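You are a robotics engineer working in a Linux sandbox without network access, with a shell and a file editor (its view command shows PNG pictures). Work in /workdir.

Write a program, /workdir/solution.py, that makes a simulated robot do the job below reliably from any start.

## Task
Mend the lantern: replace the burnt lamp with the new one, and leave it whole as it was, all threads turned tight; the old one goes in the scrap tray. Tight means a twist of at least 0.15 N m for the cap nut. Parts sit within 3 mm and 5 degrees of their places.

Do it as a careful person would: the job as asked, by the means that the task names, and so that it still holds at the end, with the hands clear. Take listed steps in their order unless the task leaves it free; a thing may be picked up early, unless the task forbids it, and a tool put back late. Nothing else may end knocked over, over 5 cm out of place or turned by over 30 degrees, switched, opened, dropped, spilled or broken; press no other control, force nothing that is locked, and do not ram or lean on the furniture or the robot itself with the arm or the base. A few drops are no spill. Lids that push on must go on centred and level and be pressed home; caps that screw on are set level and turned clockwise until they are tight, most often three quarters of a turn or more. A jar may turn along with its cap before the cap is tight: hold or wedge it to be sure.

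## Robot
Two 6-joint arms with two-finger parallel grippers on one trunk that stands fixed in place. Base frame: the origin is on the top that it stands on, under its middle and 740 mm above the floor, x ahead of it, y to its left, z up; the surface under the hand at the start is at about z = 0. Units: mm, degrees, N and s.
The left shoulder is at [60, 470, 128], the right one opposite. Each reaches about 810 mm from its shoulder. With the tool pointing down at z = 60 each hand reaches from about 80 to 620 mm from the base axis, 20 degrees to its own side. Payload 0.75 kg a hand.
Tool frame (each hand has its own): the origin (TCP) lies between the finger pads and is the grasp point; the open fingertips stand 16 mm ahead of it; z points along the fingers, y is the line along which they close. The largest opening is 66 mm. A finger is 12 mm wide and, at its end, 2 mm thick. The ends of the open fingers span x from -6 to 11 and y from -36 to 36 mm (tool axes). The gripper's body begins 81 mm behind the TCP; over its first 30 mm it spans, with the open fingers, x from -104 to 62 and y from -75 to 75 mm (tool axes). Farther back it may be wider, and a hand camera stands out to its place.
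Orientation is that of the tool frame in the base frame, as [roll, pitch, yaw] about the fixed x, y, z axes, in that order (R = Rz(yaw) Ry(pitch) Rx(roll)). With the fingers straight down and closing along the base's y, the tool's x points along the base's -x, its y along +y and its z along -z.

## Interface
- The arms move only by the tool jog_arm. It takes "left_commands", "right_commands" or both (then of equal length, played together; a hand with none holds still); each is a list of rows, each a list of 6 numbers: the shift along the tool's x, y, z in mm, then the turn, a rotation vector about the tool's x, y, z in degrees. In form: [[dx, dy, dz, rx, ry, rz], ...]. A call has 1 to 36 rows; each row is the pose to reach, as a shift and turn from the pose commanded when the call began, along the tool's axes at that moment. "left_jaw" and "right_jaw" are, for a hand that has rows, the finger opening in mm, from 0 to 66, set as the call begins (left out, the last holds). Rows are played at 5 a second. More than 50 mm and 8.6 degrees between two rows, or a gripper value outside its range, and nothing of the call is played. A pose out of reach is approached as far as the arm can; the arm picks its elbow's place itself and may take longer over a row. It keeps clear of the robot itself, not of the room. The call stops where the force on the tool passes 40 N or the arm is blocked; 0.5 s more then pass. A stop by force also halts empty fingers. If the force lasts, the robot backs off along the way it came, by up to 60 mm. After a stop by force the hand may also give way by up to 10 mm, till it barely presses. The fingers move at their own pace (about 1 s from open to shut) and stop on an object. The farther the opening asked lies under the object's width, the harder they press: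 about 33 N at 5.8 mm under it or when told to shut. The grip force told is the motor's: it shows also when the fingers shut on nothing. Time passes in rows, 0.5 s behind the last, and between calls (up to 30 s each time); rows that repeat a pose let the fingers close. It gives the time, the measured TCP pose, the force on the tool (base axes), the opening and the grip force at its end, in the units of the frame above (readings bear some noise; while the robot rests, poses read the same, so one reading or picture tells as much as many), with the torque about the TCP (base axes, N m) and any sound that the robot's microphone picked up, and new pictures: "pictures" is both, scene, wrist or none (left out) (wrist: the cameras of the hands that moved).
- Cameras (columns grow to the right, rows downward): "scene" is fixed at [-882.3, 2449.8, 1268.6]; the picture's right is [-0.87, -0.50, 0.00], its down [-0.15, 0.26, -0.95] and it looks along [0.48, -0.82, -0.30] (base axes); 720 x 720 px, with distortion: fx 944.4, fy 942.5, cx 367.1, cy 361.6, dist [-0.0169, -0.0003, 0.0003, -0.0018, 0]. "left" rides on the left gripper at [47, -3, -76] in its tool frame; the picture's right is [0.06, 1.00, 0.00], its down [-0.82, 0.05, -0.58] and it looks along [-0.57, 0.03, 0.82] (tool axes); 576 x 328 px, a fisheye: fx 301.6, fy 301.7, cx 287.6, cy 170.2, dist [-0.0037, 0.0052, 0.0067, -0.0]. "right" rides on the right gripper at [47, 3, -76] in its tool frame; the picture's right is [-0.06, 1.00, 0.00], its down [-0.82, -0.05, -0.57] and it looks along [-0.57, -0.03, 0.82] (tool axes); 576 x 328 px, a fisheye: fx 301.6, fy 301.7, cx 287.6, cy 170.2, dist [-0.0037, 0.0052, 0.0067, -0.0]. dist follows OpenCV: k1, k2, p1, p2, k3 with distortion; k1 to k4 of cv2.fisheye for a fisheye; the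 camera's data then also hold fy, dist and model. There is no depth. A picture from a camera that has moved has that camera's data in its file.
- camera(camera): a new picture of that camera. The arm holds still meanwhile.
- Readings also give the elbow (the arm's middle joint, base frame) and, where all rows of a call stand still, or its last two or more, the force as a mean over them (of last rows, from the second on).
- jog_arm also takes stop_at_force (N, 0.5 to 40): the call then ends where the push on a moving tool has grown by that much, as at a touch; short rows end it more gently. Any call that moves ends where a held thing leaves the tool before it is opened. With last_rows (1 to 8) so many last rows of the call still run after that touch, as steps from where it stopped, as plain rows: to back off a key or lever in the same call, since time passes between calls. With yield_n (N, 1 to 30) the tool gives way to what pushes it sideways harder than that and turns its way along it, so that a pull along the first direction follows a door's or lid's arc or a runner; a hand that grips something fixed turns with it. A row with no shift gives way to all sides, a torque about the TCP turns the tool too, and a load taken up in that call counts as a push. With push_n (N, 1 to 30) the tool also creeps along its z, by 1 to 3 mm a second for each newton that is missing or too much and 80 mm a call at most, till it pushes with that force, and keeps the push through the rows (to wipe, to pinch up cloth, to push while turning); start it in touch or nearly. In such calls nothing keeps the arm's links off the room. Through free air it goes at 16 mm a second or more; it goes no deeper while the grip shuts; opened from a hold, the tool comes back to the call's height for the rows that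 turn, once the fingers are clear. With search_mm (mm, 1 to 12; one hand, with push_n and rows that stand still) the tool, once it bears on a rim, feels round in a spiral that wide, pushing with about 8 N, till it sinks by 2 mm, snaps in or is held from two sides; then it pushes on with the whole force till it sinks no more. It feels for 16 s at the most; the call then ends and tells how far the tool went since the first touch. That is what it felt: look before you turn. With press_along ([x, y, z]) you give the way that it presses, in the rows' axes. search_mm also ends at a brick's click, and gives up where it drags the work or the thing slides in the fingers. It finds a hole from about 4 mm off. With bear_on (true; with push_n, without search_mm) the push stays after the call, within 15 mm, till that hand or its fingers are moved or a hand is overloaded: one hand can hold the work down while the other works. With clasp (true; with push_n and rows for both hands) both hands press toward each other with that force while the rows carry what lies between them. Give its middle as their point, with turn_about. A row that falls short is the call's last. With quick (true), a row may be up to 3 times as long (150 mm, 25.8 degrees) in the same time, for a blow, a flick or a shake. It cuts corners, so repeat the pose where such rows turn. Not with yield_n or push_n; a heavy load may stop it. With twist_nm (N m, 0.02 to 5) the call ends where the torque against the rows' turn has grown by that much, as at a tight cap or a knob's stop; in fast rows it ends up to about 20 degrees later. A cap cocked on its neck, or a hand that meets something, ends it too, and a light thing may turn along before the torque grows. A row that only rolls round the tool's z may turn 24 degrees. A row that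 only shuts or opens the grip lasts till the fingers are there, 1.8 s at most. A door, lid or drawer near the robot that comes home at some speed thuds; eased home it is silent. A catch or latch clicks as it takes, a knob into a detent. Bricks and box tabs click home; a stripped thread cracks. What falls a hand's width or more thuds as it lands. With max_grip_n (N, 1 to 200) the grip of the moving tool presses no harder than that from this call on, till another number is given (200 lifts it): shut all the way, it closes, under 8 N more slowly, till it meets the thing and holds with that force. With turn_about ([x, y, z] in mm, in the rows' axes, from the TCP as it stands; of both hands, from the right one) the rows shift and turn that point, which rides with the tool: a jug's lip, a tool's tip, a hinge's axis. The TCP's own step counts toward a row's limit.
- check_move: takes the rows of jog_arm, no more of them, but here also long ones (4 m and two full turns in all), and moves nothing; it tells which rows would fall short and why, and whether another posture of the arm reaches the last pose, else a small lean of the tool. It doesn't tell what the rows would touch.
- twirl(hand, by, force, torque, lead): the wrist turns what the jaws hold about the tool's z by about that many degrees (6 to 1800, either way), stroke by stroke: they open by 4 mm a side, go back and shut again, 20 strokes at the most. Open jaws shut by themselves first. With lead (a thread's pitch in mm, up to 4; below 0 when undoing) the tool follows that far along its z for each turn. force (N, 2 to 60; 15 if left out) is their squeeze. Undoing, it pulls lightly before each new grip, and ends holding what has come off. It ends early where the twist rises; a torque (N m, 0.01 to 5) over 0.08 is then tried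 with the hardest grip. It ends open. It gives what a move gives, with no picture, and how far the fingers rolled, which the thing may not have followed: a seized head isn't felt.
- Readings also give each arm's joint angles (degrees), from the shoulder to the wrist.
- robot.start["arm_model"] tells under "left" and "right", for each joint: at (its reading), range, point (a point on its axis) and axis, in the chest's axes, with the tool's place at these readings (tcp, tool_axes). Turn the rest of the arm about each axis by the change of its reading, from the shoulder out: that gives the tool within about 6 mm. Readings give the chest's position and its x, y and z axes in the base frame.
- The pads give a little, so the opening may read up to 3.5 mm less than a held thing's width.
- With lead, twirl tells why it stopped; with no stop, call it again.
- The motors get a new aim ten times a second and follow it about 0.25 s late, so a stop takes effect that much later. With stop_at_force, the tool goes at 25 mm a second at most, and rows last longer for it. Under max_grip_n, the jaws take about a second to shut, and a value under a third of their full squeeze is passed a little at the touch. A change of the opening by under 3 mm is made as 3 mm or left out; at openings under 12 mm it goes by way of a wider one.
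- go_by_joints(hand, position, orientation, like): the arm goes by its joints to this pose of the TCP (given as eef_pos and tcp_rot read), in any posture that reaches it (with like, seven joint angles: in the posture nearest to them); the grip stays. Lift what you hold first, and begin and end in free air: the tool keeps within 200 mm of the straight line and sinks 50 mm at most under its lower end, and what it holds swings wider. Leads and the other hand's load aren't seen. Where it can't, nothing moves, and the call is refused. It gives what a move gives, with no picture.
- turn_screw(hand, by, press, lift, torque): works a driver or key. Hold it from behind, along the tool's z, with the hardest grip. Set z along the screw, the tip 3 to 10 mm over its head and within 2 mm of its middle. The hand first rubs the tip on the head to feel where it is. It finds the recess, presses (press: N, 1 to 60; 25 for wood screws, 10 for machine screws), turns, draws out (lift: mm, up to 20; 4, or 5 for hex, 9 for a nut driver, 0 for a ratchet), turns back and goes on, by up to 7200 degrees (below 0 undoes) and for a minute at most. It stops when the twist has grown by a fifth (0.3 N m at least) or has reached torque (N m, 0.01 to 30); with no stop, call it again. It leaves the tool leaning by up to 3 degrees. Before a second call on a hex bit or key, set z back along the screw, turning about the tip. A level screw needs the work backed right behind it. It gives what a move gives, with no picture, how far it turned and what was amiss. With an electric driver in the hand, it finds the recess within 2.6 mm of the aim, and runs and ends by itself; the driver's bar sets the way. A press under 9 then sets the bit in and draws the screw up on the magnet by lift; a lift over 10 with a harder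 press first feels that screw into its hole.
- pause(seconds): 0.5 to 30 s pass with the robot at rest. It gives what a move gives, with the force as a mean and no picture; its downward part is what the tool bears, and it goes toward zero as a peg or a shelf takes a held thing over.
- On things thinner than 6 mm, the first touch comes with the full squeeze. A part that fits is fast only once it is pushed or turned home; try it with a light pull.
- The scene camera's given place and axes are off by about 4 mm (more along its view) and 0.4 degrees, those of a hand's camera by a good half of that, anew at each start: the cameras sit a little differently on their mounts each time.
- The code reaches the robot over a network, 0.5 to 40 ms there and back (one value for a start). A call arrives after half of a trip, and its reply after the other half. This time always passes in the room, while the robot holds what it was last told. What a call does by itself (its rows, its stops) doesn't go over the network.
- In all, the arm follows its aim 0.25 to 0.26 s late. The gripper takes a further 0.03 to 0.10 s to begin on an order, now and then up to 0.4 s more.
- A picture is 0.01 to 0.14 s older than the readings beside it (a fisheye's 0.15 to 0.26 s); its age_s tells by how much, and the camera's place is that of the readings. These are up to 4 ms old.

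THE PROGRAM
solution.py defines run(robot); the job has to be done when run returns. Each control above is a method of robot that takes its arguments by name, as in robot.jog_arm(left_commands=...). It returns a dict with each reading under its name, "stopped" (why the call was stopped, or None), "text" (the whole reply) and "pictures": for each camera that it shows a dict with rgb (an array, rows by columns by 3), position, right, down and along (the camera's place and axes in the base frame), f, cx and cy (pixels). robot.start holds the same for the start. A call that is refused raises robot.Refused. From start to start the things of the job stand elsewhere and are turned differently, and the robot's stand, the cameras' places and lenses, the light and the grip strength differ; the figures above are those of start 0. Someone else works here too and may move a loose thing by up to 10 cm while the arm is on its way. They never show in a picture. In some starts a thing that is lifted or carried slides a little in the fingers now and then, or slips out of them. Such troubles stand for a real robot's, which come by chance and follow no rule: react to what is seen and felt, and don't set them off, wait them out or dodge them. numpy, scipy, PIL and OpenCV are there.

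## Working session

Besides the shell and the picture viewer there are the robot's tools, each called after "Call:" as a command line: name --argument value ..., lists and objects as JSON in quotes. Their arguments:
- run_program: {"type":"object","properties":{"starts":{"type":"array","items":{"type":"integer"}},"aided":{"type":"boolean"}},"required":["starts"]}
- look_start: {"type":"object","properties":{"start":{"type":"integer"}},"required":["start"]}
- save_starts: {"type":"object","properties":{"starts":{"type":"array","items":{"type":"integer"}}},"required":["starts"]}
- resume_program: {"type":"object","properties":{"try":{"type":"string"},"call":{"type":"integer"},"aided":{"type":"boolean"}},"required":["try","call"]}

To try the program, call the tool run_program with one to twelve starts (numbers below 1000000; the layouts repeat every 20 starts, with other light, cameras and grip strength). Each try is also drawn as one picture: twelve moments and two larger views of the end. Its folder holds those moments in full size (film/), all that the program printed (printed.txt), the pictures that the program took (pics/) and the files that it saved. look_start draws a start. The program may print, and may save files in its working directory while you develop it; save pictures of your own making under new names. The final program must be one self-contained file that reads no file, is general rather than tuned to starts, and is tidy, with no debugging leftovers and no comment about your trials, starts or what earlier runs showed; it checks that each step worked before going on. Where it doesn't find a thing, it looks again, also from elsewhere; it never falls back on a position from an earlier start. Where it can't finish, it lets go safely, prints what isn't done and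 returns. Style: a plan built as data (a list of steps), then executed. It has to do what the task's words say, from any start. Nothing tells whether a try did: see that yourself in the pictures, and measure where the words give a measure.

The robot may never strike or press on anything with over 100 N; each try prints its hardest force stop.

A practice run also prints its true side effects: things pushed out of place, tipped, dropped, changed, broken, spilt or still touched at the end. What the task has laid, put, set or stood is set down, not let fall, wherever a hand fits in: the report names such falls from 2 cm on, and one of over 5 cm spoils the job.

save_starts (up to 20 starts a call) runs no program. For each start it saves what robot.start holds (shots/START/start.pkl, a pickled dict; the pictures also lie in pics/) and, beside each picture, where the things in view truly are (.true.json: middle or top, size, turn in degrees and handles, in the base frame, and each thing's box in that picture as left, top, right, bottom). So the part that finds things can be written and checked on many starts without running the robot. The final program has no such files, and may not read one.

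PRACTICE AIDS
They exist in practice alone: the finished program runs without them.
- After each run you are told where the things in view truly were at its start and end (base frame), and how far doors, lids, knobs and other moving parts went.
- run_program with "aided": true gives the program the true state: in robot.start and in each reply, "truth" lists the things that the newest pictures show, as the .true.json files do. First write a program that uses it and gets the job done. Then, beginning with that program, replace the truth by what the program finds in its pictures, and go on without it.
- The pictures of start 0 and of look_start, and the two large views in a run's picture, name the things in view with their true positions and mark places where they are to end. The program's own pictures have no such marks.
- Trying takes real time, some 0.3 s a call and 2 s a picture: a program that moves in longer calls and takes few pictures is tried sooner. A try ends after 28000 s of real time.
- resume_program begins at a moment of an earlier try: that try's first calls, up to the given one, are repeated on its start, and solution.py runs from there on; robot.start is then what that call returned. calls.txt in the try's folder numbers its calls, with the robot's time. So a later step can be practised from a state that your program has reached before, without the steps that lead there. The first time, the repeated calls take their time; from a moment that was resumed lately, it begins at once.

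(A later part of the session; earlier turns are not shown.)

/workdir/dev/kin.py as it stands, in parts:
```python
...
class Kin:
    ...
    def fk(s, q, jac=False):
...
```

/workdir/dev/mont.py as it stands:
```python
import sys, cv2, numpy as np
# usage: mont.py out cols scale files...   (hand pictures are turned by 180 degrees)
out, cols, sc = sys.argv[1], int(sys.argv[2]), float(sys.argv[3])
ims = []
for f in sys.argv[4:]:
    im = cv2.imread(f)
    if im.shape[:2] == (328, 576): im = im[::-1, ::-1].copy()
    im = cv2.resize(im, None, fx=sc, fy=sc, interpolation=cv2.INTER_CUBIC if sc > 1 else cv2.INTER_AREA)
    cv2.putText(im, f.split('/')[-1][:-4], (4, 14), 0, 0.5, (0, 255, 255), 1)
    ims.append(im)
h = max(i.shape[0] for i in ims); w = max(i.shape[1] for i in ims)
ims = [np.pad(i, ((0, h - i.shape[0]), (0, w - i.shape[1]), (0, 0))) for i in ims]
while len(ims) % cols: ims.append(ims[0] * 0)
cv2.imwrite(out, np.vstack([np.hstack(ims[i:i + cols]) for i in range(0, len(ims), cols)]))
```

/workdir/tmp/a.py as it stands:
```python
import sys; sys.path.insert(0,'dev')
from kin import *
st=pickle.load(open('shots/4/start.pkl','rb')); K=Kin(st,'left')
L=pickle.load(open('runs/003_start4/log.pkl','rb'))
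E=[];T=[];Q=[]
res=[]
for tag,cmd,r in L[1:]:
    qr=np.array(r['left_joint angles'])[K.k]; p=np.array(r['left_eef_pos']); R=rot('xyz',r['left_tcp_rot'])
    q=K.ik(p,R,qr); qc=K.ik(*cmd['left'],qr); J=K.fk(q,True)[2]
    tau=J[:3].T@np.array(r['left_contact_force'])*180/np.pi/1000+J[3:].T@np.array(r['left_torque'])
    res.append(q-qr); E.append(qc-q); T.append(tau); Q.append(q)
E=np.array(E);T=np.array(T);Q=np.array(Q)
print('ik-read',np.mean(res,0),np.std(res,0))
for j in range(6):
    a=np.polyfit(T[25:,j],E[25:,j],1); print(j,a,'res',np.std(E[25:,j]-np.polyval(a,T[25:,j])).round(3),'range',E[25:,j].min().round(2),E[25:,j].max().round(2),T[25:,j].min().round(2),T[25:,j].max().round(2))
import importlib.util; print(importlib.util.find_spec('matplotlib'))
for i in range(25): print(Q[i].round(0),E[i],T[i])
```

```bash
cd /workdir; cat >> tmp/a.py <<'EOF'
print('=====')
for i in range(25,len(E)):
    r=L[i+1][2]; F=np.array(r['left_contact_force']); J=K.fk(Q[i],True)[2]
    print(L[i+1][0].ljust(9),(Q[i]+E[i])[[0,1,2,4]],Q[i][[0,1,2,4]],E[i][[0,1,2,4]],(J[:3].T@F*180/np.pi/1000)[:3], (J[3:].T@np.array(r['left_torque']))[4].round(2))
EOF
python3 tmp/a.py | sed -n '/=====/,$p' | tr -s ' '
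```

```text
=====
f0 [57.41 13.44 79.65 86.93] [57.44 13.1 79.28 87.23] [-0.02 0.34 0.37 -0.3 ] [ 0.3 -1.65 -1.54] 0.2
pause [57.41 13.44 79.65 86.93] [57.41 13.13 79.31 87.29] [ 0. 0.3 0.34 -0.36] [ 0.13 -1.16 -1.13] 0.15
pause [57.41 13.44 79.65 86.93] [57.39 13.14 79.47 87.14] [ 0.02 0.3 0.18 -0.21] [ 0.07 -1.16 -0.79] 0.11
pause [57.41 13.44 79.65 86.93] [57.41 13.18 79.48 87.17] [ 0. 0.25 0.17 -0.24] [ 0.22 -0.64 -0.27] 0.1
pause [57.41 13.44 79.65 86.93] [57.38 13.19 79.52 87.17] [ 0.04 0.24 0.13 -0.24] [ 0.03 -0.72 -0.34] 0.09
step0 1 [57.3 13.54 79.5 86.98] [57.38 13.21 79.55 87.12] [-0.08 0.33 -0.05 -0.14] [0.37 0.17 1.84] -0.13
step0 2 [57.19 13.65 79.34 87.02] [57.35 13.26 79.54 87.16] [-0.17 0.4 -0.2 -0.14] [-0.17 0.03 1.62] -0.08
step0 3 [57.07 13.76 79.18 87.07] [57.3 13.5 79.34 87.27] [-0.23 0.27 -0.15 -0.2 ] [0.13 0.8 3.07] -0.22
step0 4 [56.96 13.87 79.03 87.12] [57.14 13.65 79.24 87.3 ] [-0.18 0.23 -0.21 -0.18] [-0.07 0.8 2.72] -0.08
step0 5 [56.85 13.98 78.87 87.17] [57.06 13.66 79.17 87.28] [-0.21 0.33 -0.3 -0.11] [0.14 0.89 2.77] -0.16
step0 6 [56.74 14.09 78.71 87.21] [56.97 13.67 79.16 87.27] [-0.24 0.42 -0.45 -0.05] [-0.02 0.38 1.52] 0.07
step0 8 [56.52 14.32 78.39 87.31] [56.73 13.97 78.87 87.26] [-0.22 0.35 -0.48 0.05] [-0.21 0.98 3.04] -0.15
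step0 10 [56.3 14.54 78.06 87.41] [56.58 14.39 78.29 87.43] [-0.28 0.15 -0.22 -0.01] [0.07 0.94 3.2 ] -0.18
step0 8 [56.52 14.32 78.39 87.31] [56.58 14.39 78.27 87.44] [-0.06 -0.07 0.12 -0.13] [-0.05 0.22 0.48] -0.06
step0 6 [56.74 14.09 78.71 87.21] [56.58 14.39 78.27 87.44] [ 0.16 -0.29 0.44 -0.23] [-0.39 -0.55 -0.78] -0.14
step0 4 [56.96 13.87 79.03 87.12] [56.7 14.43 78.51 87.52] [ 0.26 -0.56 0.52 -0.4 ] [-0.36 -0.73 -2.52] 0.21
step0 2 [57.19 13.65 79.34 87.02] [57.03 14.33 78.65 87.47] [ 0.16 -0.68 0.69 -0.45] [-0.27 -0.93 -2.72] 0.15
step0 0 [57.41 13.44 79.65 86.93] [57.17 14.36 79.02 87.36] [ 0.24 -0.92 0.63 -0.43] [-0.09 -0.51 -2.84] 0.17
step0 -2 [57.64 13.22 79.96 86.84] [57.52 14.29 79.38 87.28] [ 0.12 -1.07 0.58 -0.45] [-0.45 -0.58 -3.39] 0.18
step0 -4 [57.87 13.01 80.26 86.75] [57.75 14.15 79.55 87.26] [ 0.12 -1.14 0.71 -0.51] [-0.07 -0.18 -2.97] 0.14
step0 -6 [58.1 12.79 80.56 86.66] [57.9 14.01 79.87 87.08] [ 0.19 -1.21 0.69 -0.42] [-0.45 -0.04 -2.96] 0.18
step0 -4 [57.87 13.01 80.26 86.75] [57.9 13.99 79.88 87.09] [-0.03 -0.98 0.38 -0.34] [-0.07 0.4 -1.56] 0.03
step0 -2 [57.64 13.22 79.96 86.84] [57.82 13.99 79.86 87.11] [-0.18 -0.77 0.1 -0.27] [ 0.31 0.78 -0.29] 0.1
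step0 0 [57.41 13.44 79.65 86.93] [57.59 13.94 79.91 87.11] [-0.18 -0.51 -0.26 -0.18] [-0.15 1.1 0.03] 0.06
step1 1 [57.34 13.27 79.89 86.86] [57.52 13.96 79.86 87.14] [-0.18 -0.69 0.03 -0.28] [ 0.14 0.41 -0.43] 0.03
step1 2 [57.27 13.1 80.13 86.79] [57.44 13.94 79.85 87.11] [-0.18 -0.84 0.28 -0.33] [ 0.02 0.42 -1.61] 0.14
step1 3 [57.19 12.93 80.37 86.72] [57.28 13.95 79.82 87.19] [-0.09 -1.02 0.55 -0.47] [ 0.08 -0.37 -3.21] 0.18
step1 4 [57.12 12.76 80.61 86.65] [57.12 13.73 80.21 87.02] [-0. -0.97 0.4 -0.37] [ 0.3 -0.27 -3.01] 0.18
step1 5 [57.05 12.59 80.85 86.58] [57.12 13.71 80.24 87.01] [-0.07 -1.12 0.61 -0.43] [-0. 0.12 -2.98] 0.17
step1 6 [56.97 12.43 81.08 86.51] [57.11 13.69 80.24 87.02] [-0.13 -1.27 0.84 -0.51] [ 0.29 -0.54 -3.14] 0.14
step1 8 [56.82 12.09 81.55 86.37] [56.97 13.24 80.99 86.73] [-0.15 -1.15 0.56 -0.36] [ 0.08 -0.48 -3.39] 0.21
step1 10 [56.68 11.76 82.01 86.24] [56.78 12.87 81.38 86.71] [-0.1 -1.11 0.63 -0.47] [-0.27 -0.21 -2.86] 0.18
step1 8 [56.82 12.09 81.55 86.37] [56.74 12.82 81.45 86.61] [ 0.08 -0.73 0.1 -0.23] [-0.21 0.57 -0.69] 0.05
step1 6 [56.97 12.43 81.08 86.51] [56.79 12.8 81.46 86.56] [ 0.19 -0.37 -0.38 -0.05] [-0.04 1.23 1.01] -0.05
step1 4 [57.12 12.76 80.61 86.65] [56.92 12.83 81.06 86.7 ] [ 0.2 -0.07 -0.45 -0.06] [-0.28 1.24 2.29] -0.18
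step1 2 [57.27 13.1 80.13 86.79] [57.11 12.78 80.55 86.78] [ 0.15 0.32 -0.42 0.01] [-0. 1.04 2.76] -0.19
step1 0 [57.41 13.44 79.65 86.93] [57.26 13.15 79.87 87.08] [ 0.15 0.29 -0.22 -0.15] [-0.08 0.79 2.75] -0.16
step1 -2 [57.56 13.78 79.17 87.08] [57.6 13.5 79.48 87.12] [-0.04 0.27 -0.32 -0.04] [0.06 1.1 3.13] -0.15
step1 -4 [57.7 14.12 78.68 87.22] [57.62 13.73 79.16 87.21] [ 0.08 0.39 -0.48 0.01] [-0.04 0.64 2.6 ] -0.15
step1 -6 [57.84 14.46 78.18 87.37] [57.62 14.2 78.52 87.38] [ 0.22 0.26 -0.34 -0.01] [0.04 1.35 3.21] -0.19
step1 -4 [57.7 14.12 78.68 87.22] [57.63 14.22 78.49 87.39] [ 0.07 -0.1 0.18 -0.17] [-0.1 -0.1 0.17] -0.06
step1 -2 [57.56 13.78 79.17 87.08] [57.6 14.25 78.66 87.33] [-0.04 -0.47 0.5 -0.25] [-0.01 -0.74 -2.29] 0.16
step1 0 [57.41 13.44 79.65 86.93] [57.61 14.26 78.93 87.41] [-0.2 -0.82 0.72 -0.48] [ 0.21 -0.61 -2.6 ] 0.19
step2 1 [57.41 13.43 79.47 87.12] [57.62 14.19 79.12 87.28] [-0.2 -0.77 0.35 -0.17] [ 0.57 -0.61 -2.99] 0.1
step2 2 [57.41 13.42 79.3 87.3 ] [57.61 14.17 79.15 87.28] [-0.2 -0.76 0.15 0.03] [ 0.2 0.43 -1.77] -0.15
step2 3 [57.41 13.41 79.12 87.49] [57.5 14.21 79.04 87.71] [-0.09 -0.81 0.08 -0.22] [ 0.18 1.2 -0.11] -0.21
step2 4 [57.41 13.4 78.94 87.68] [57.49 14.2 79.04 87.72] [-0.08 -0.8 -0.1 -0.04] [ 0.21 1.14 -0.08] -0.19
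step2 5 [57.41 13.39 78.76 87.87] [57.49 14.14 79.13 87.83] [-0.08 -0.75 -0.37 0.04] [0.06 1.66 0.8 ] -0.19
step2 6 [57.41 13.38 78.58 88.05] [57.49 14.09 79.16 87.85] [-0.08 -0.71 -0.58 0.21] [-0.36 1.34 1.03] -0.18
step2 8 [57.41 13.37 78.22 88.43] [57.45 14.11 78.74 88.38] [-0.04 -0.75 -0.53 0.05] [-0.02 1.64 1.25] -0.21
step2 10 [57.41 13.36 77.85 88.81] [57.46 14.12 78.16 88.81] [-0.05 -0.76 -0.32 -0.01] [-0.04 1.95 1.58] -0.17
step2 8 [57.41 13.37 78.22 88.43] [57.47 14.08 78.19 88.7 ] [-0.05 -0.71 0.03 -0.27] [ 0.01 0.22 -1.24] 0.2
step2 6 [57.41 13.38 78.58 88.05] [57.46 14.11 78.09 88.39] [-0.05 -0.73 0.49 -0.34] [ 0.05 -0.4 -2.24] 0.21
step2 4 [57.41 13.4 78.94 87.68] [57.47 14.12 78.14 88.2 ] [-0.06 -0.72 0.8 -0.52] [-0.21 -0.67 -2.56] 0.16
step2 2 [57.41 13.42 79.3 87.3 ] [57.52 14.09 78.81 87.7 ] [-0.11 -0.67 0.48 -0.39] [ 0.09 -0.78 -2.83] 0.14
step2 0 [57.41 13.44 79.65 86.93] [57.44 14.07 79.11 87.34] [-0.03 -0.64 0.54 -0.41] [ 0.24 -0.83 -2.54] 0.17
step2 -2 [57.41 13.46 80. 86.56] [57.5 14.05 79.29 87.12] [-0.09 -0.59 0.71 -0.56] [ 0. -0.82 -2.59] 0.15
step2 -4 [57.41 13.48 80.35 86.19] [57.49 14.01 79.58 86.79] [-0.08 -0.53 0.77 -0.61] [ 0.38 -1.3 -2.57] 0.16
step2 -6 [57.41 13.51 80.69 85.81] [57.51 14.05 80.1 86.32] [-0.1 -0.54 0.59 -0.5 ] [ 0.19 -0.67 -2.58] 0.19
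step2 -4 [57.41 13.48 80.35 86.19] [57.47 14.04 80.11 86.37] [-0.05 -0.56 0.24 -0.18] [0.13 0.58 0.09] -0.18
step2 -2 [57.41 13.46 80. 86.56] [57.38 13.98 80.22 86.68] [ 0.04 -0.52 -0.22 -0.12] [-0.02 1.5 1.59] -0.18
step2 0 [57.41 13.44 79.65 86.93] [57.4 14.05 79.66 87.25] [ 0.01 -0.61 -0.01 -0.32] [0.26 1.41 1.94] -0.19
```

```bash
cd /workdir
P=runs/003_start3/pics; ls $P/*left.png | tr '\n' ' ' | sed 's#runs/003_start3/pics/##g'; F=($(ls $P/*left.png)); python3 dev/mont.py tmp/a.png 2 1.5 ${F[1]} ${F[6]} ${F[7]} ${F[11]} ${F[14]} ${F[18]}
```

```text
000_left.png 002_left.png 003_left.png 005_left.png 006_left.png 007_left.png 009_left.png 010_left.png 011_left.png 013_left.png 014_left.png 015_left.png 017_left.png 018_left.png 019_left.png 021_left.png 022_left.png 023_left.png 025_left.png 026_left.png 027_left.png 029_left.png 030_left.png 032_left.png 033_left.png 035_left.png 
```

View /workdir/tmp/a.png

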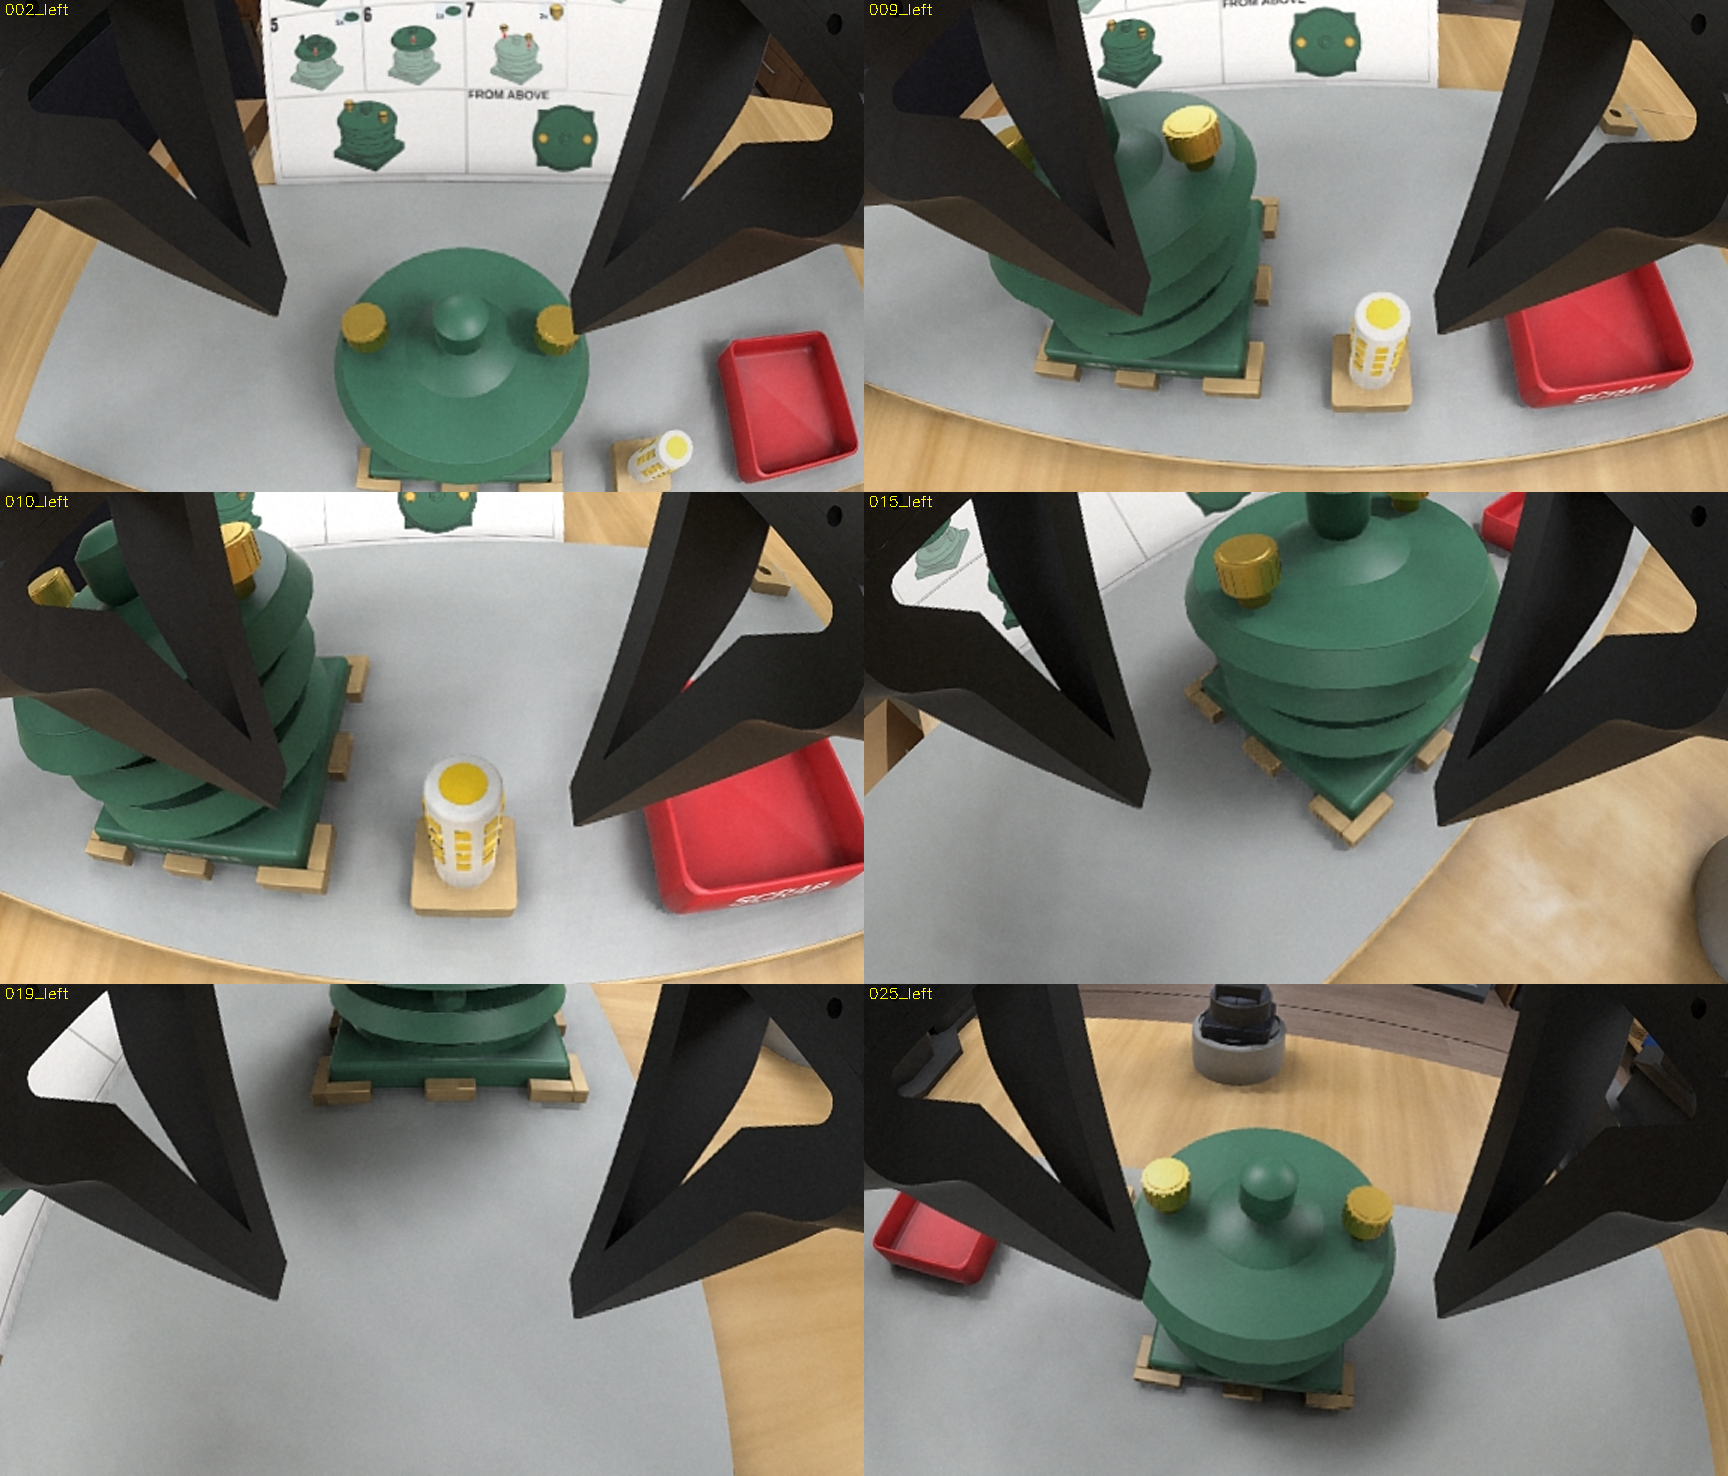

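```bash
cd /workdir; cat > dev/p1_geom.py <<'EOF'
"""Mend the lantern: take it apart, change the lamp and build it up again."""
import cv2
import numpy as np
from scipy.spatial import ConvexHull
from scipy.spatial.transform import Rotation

# ---------------------------------------------------------------- poses (4 x 4; mm, degrees)

UP = np.array([0.0, 0.0, 1.0])


def pose(shift=(0, 0, 0), turn=(0, 0, 0)):
    matrix = np.eye(4)
    matrix[:3, :3] = cv2.Rodrigues(np.radians(np.asarray(turn, float)))[0]
    matrix[:3, 3] = shift
    return matrix


def turn_of(matrix):
    return Rotation.from_matrix(matrix[:3, :3]).as_rotvec(degrees=True)


def inverse(matrix):
    result = np.eye(4)
    result[:3, :3] = matrix[:3, :3].T
    result[:3, 3] = -matrix[:3, :3].T @ matrix[:3, 3]
    return result


def step_between(first, second):
    """Shift and turn, in the axes of the first pose, that lead to the second."""
    step = inverse(first) @ second
    return np.r_[step[:3, 3], turn_of(step)]


def stepped(matrix, step):
    return matrix @ pose(step[:3], step[3:])


def carry(matrix, points):
    return np.asarray(points, float) @ matrix[:3, :3].T + matrix[:3, 3]


def upright(x=0.0, y=0.0, z=0.0, yaw=0.0):
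    return pose((x, y, z), (0, 0, yaw))


def raised(matrix, height):
    return upright(z=height) @ matrix


def yaw_of(matrix):
    return np.degrees(np.arctan2(matrix[1, 0] - matrix[0, 1], matrix[0, 0] + matrix[1, 1]))


def tilt_of(matrix):
    return np.degrees(np.arccos(np.clip(matrix[2, 2], -1, 1)))


def wrapped(angle, period=360.0):
    return (angle + period / 2) % period - period / 2


def length(vectors):
    return np.linalg.norm(vectors, axis=-1)


def unit(vectors):
    return vectors / np.maximum(length(vectors), 1e-12)[..., None]


# ---------------------------------------------------------------- shapes


class Turned:
    """A shape round an upright axis; its profile lists (radius, height)."""

    def __init__(self, paint, profile, at=(0, 0), soft=()):
        self.paint, self.profile = paint, np.array(profile, float)
        self.centre = np.array([*at, 0.0])
        points, tangents = [np.zeros((0, 3))], [np.zeros((0, 3))]
        for index, (radius, height) in enumerate(self.profile):
            if radius > 0 and index not in soft:
                count = 24 if radius < 5.3 else 48 if radius < 17.3 else 96 if radius < 41 else 192
                angle = np.arange(count) * 2 * np.pi / count
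                x, y = radius * np.cos(angle), radius * np.sin(angle)
                points.append(np.c_[x, y, np.full(count, height)] + self.centre)
                tangents.append(np.c_[-y, x, np.zeros(count)] * 2 * np.pi / count)
        self.points, self.tangents = np.vstack(points), np.vstack(tangents)

    def edges(self, eye):
        """Points on the creases and on the outline, each with the step to its neighbour."""
        eye = eye - self.centre
        distance, bearing = max(np.hypot(*eye[:2]), 1e-6), np.arctan2(eye[1], eye[0])
        points, tangents = [self.points], [self.tangents]
        for (r0, z0), (r1, z1) in zip(self.profile, self.profile[1:]):
            if abs(z1 - z0) < max(2.6, 0.7 * abs(r1 - r0)):
                continue
            cosine = (r0 + (r1 - r0) * (eye[2] - z0) / (z1 - z0)) / distance
            count = 6 if abs(z1 - z0) < 23.3 else 24
            for side in (-1, 1):
                angle = bearing + side * np.arccos(np.clip(cosine, -1, 1))
                out = np.array([np.cos(angle), np.sin(angle), 0])
                step = ((r1 - r0) * out + (z1 - z0) * UP) / count
                start = self.centre + r0 * out + z0 * UP
                points.append(start + np.outer(np.arange(count) + 0.5, step))
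                tangents.append(np.tile(step * (abs(cosine) < 1), (count, 1)))
        return np.vstack(points), np.vstack(tangents)

    def hit(self, eye, rays):
        """How far each ray runs till it meets the shape, and the face that it meets."""
        eye = eye - self.centre
        (r0, z0), (r1, z1) = self.profile[:-1].T, self.profile[1:].T
        dr, dz = r1 - r0, z1 - z0
        flat = (rays[:, :2] ** 2).sum(1)[:, None]
        mixed, rise = (rays[:, :2] @ eye[:2])[:, None], rays[:, 2:]
        offset = r0 * dz + dr * (eye[2] - z0)
        a = flat * dz ** 2 - (dr * rise) ** 2
        b = mixed * dz ** 2 - offset * dr * rise
        c = eye[:2] @ eye[:2] * dz ** 2 - offset ** 2
        nearest = np.full(a.shape, np.inf)
        with np.errstate(invalid="ignore", divide="ignore"):
            root = np.sqrt(np.where(np.abs(dz) < 0.01, 0, b * b - a * c))
            for run in ((-b - root) / a, (-b + root) / a):
                radius = np.sqrt(flat * run ** 2 + 2 * mixed * run + eye[:2] @ eye[:2]) - r0
                height = eye[2] + rise * run - z0
                share = (radius * dr + height * dz) / (dr ** 2 + dz ** 2)
                on_face = np.abs(radius * dz - height * dr) < 0.05 * np.hypot(dr, dz)
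                good = on_face & (share >= 0) & (share <= 1) & (run > 0) & (run < nearest)
                nearest[good] = run[good]
        return nearest.min(1), nearest.argmin(1)


class Block:
    """A box with its sides along the axes."""

    def __init__(self, paint, xs, ys, zs, spacing=3.0):
        self.paint = paint
        self.low, self.high = np.sort(np.array([xs, ys, zs], float), 1).T
        points, tangents = [], []
        for axis, size in enumerate(self.high - self.low):
            count = max(1, int(size / spacing + 0.37))
            step = np.eye(3)[axis] * size / count
            for sides in ((0, 0), (0, 1), (1, 0), (1, 1)):
                start = np.where(np.insert(sides, axis, 0), self.high, self.low)
                points.append(start + np.outer(np.arange(count) + 0.5, step))
                tangents.append(np.tile(step, (count, 1)))
        self.points, self.tangents = np.vstack(points), np.vstack(tangents)

    def edges(self, eye):
        return self.points, self.tangents

    def hit(self, eye, rays):
        with np.errstate(invalid="ignore", divide="ignore"):
            first, second = (self.low - eye) / rays, (self.high - eye) / rays
        enter, leave = np.minimum(first, second), np.maximum(first, second).min(1)
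        run = enter.max(1)
        return np.where((run < leave) & (run > 0), run, np.inf), enter.argmax(1)


class Body:
    """A rigid thing: its shapes and the pose where it is believed to be."""

    def __init__(self, name, shapes, place=None):
        self.name, self.shapes, self.place = name, shapes, place

    def edges(self, eye):
        found = [shape.edges(carry(inverse(self.place), eye)) for shape in self.shapes]
        return np.vstack([f[0] for f in found]), np.vstack([f[1] for f in found])


def cast(bodies, eye, rays):
    """For each ray: its run to the first surface, that surface's paint, face and body."""
    nearest = np.full(len(rays), np.inf)
    paint, face, owner = (np.full(len(rays), -1) for _ in range(3))
    for number, body in enumerate(bodies):
        local_eye, local_rays = carry(inverse(body.place), eye), rays @ body.place[:3, :3]
        for index, shape in enumerate(body.shapes):
            run, which = shape.hit(local_eye, local_rays)
            closer = run < nearest
            nearest[closer], paint[closer], owner[closer] = run[closer], shape.paint, number
            face[closer] = (number * 100 + index) * 100 + which[closer]
    return nearest, paint, face, owner

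EOF
cat > tmp/a.py <<'EOF'
import cv2,numpy as np,glob
# colour statistics of the materials
np.set_printoptions(precision=2,suppress=True)
H=np.zeros((400,400,3)); N=np.zeros((400,400))
for f in glob.glob('runs/003_start*/pics/*left.png')+glob.glob('shots/*/pics/000_left.png'):
    im=cv2.GaussianBlur(cv2.imread(f)[:,:,::-1].astype(np.float32),(0,0),1)[:150]
    L=np.log(im+6); a=L[...,0]-L[...,1]; b=L[...,2]-L[...,1]; v=im.mean(2)
    m=(abs(a)<.2)&(abs(b)<.2)&(v>80)&(v<245)
    a0,b0,v0=np.median(a[m]),np.median(b[m]),np.median(v[m])
    if 'shots' in f: print(f.split('/')[1],np.array([a0,b0,v0]),end='; ')
    i=np.clip(((a-a0)*100+150).astype(int),0,399); j=np.clip(((b-b0)*100+300).astype(int),0,399)
    np.add.at(H,(j,i),im); np.add.at(N,(j,i),1)
A=(H/np.maximum(N,1)[...,None])[...,::-1].astype(np.uint8); B=np.repeat((np.log1p(N)/np.log1p(N.max())*255).astype(np.uint8)[...,None],3,2)
o=[]
for X in (A,B):
    X=cv2.resize(X,None,fx=1.6,fy=1.6,interpolation=cv2.INTER_NEAREST)
    for k in range(0,400,50):
        X[int(k*1.6),::4]=(255,0,255); X[::4,int(k*1.6)]=(255,0,255)
        cv2.putText(X,str((k-150)/100),(int(k*1.6),12),0,.4,(0,255,255)); cv2.putText(X,str((k-300)/100),(0,int(k*1.6)),0,.4,(0,255,255))
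    o.append(X)
cv2.imwrite('tmp/a.png',np.hstack(o))
EOF
python3 tmp/a.py
```

```text
3 [ -0.01  -0.01 145.65]; 8 [  0.    -0.03 182.93]; 5 [  0.02  -0.07 155.62]; 17 [  0.01  -0.03 154.97]; 9 [  0.01  -0.04 172.81]; 2 [  0.09  -0.08 160.06]; 11 [ -0.02  -0.04 162.75]; 13 [ -0.03  -0.02 165.81]; 6 [ -0.    -0.05 157.87]; 14 [ -0.03   0.02 173.67]; 19 [ -0.04  -0.01 176.27]; 7 [ -0.01  -0.03 180.45]; 0 [ -0.02  -0.02 151.16]; 10 [  0.03  -0.06 163.87]; 18 [ -0.02  -0.02 169.32]; 15 [  0.01  -0.03 193.01]; 12 [ -0.    -0.03 185.11]; 16 [ -0.05  -0.02 194.27]; 4 [  0.    -0.03 167.46]; 1 [ -0.01  -0.03 195.16]; 
```

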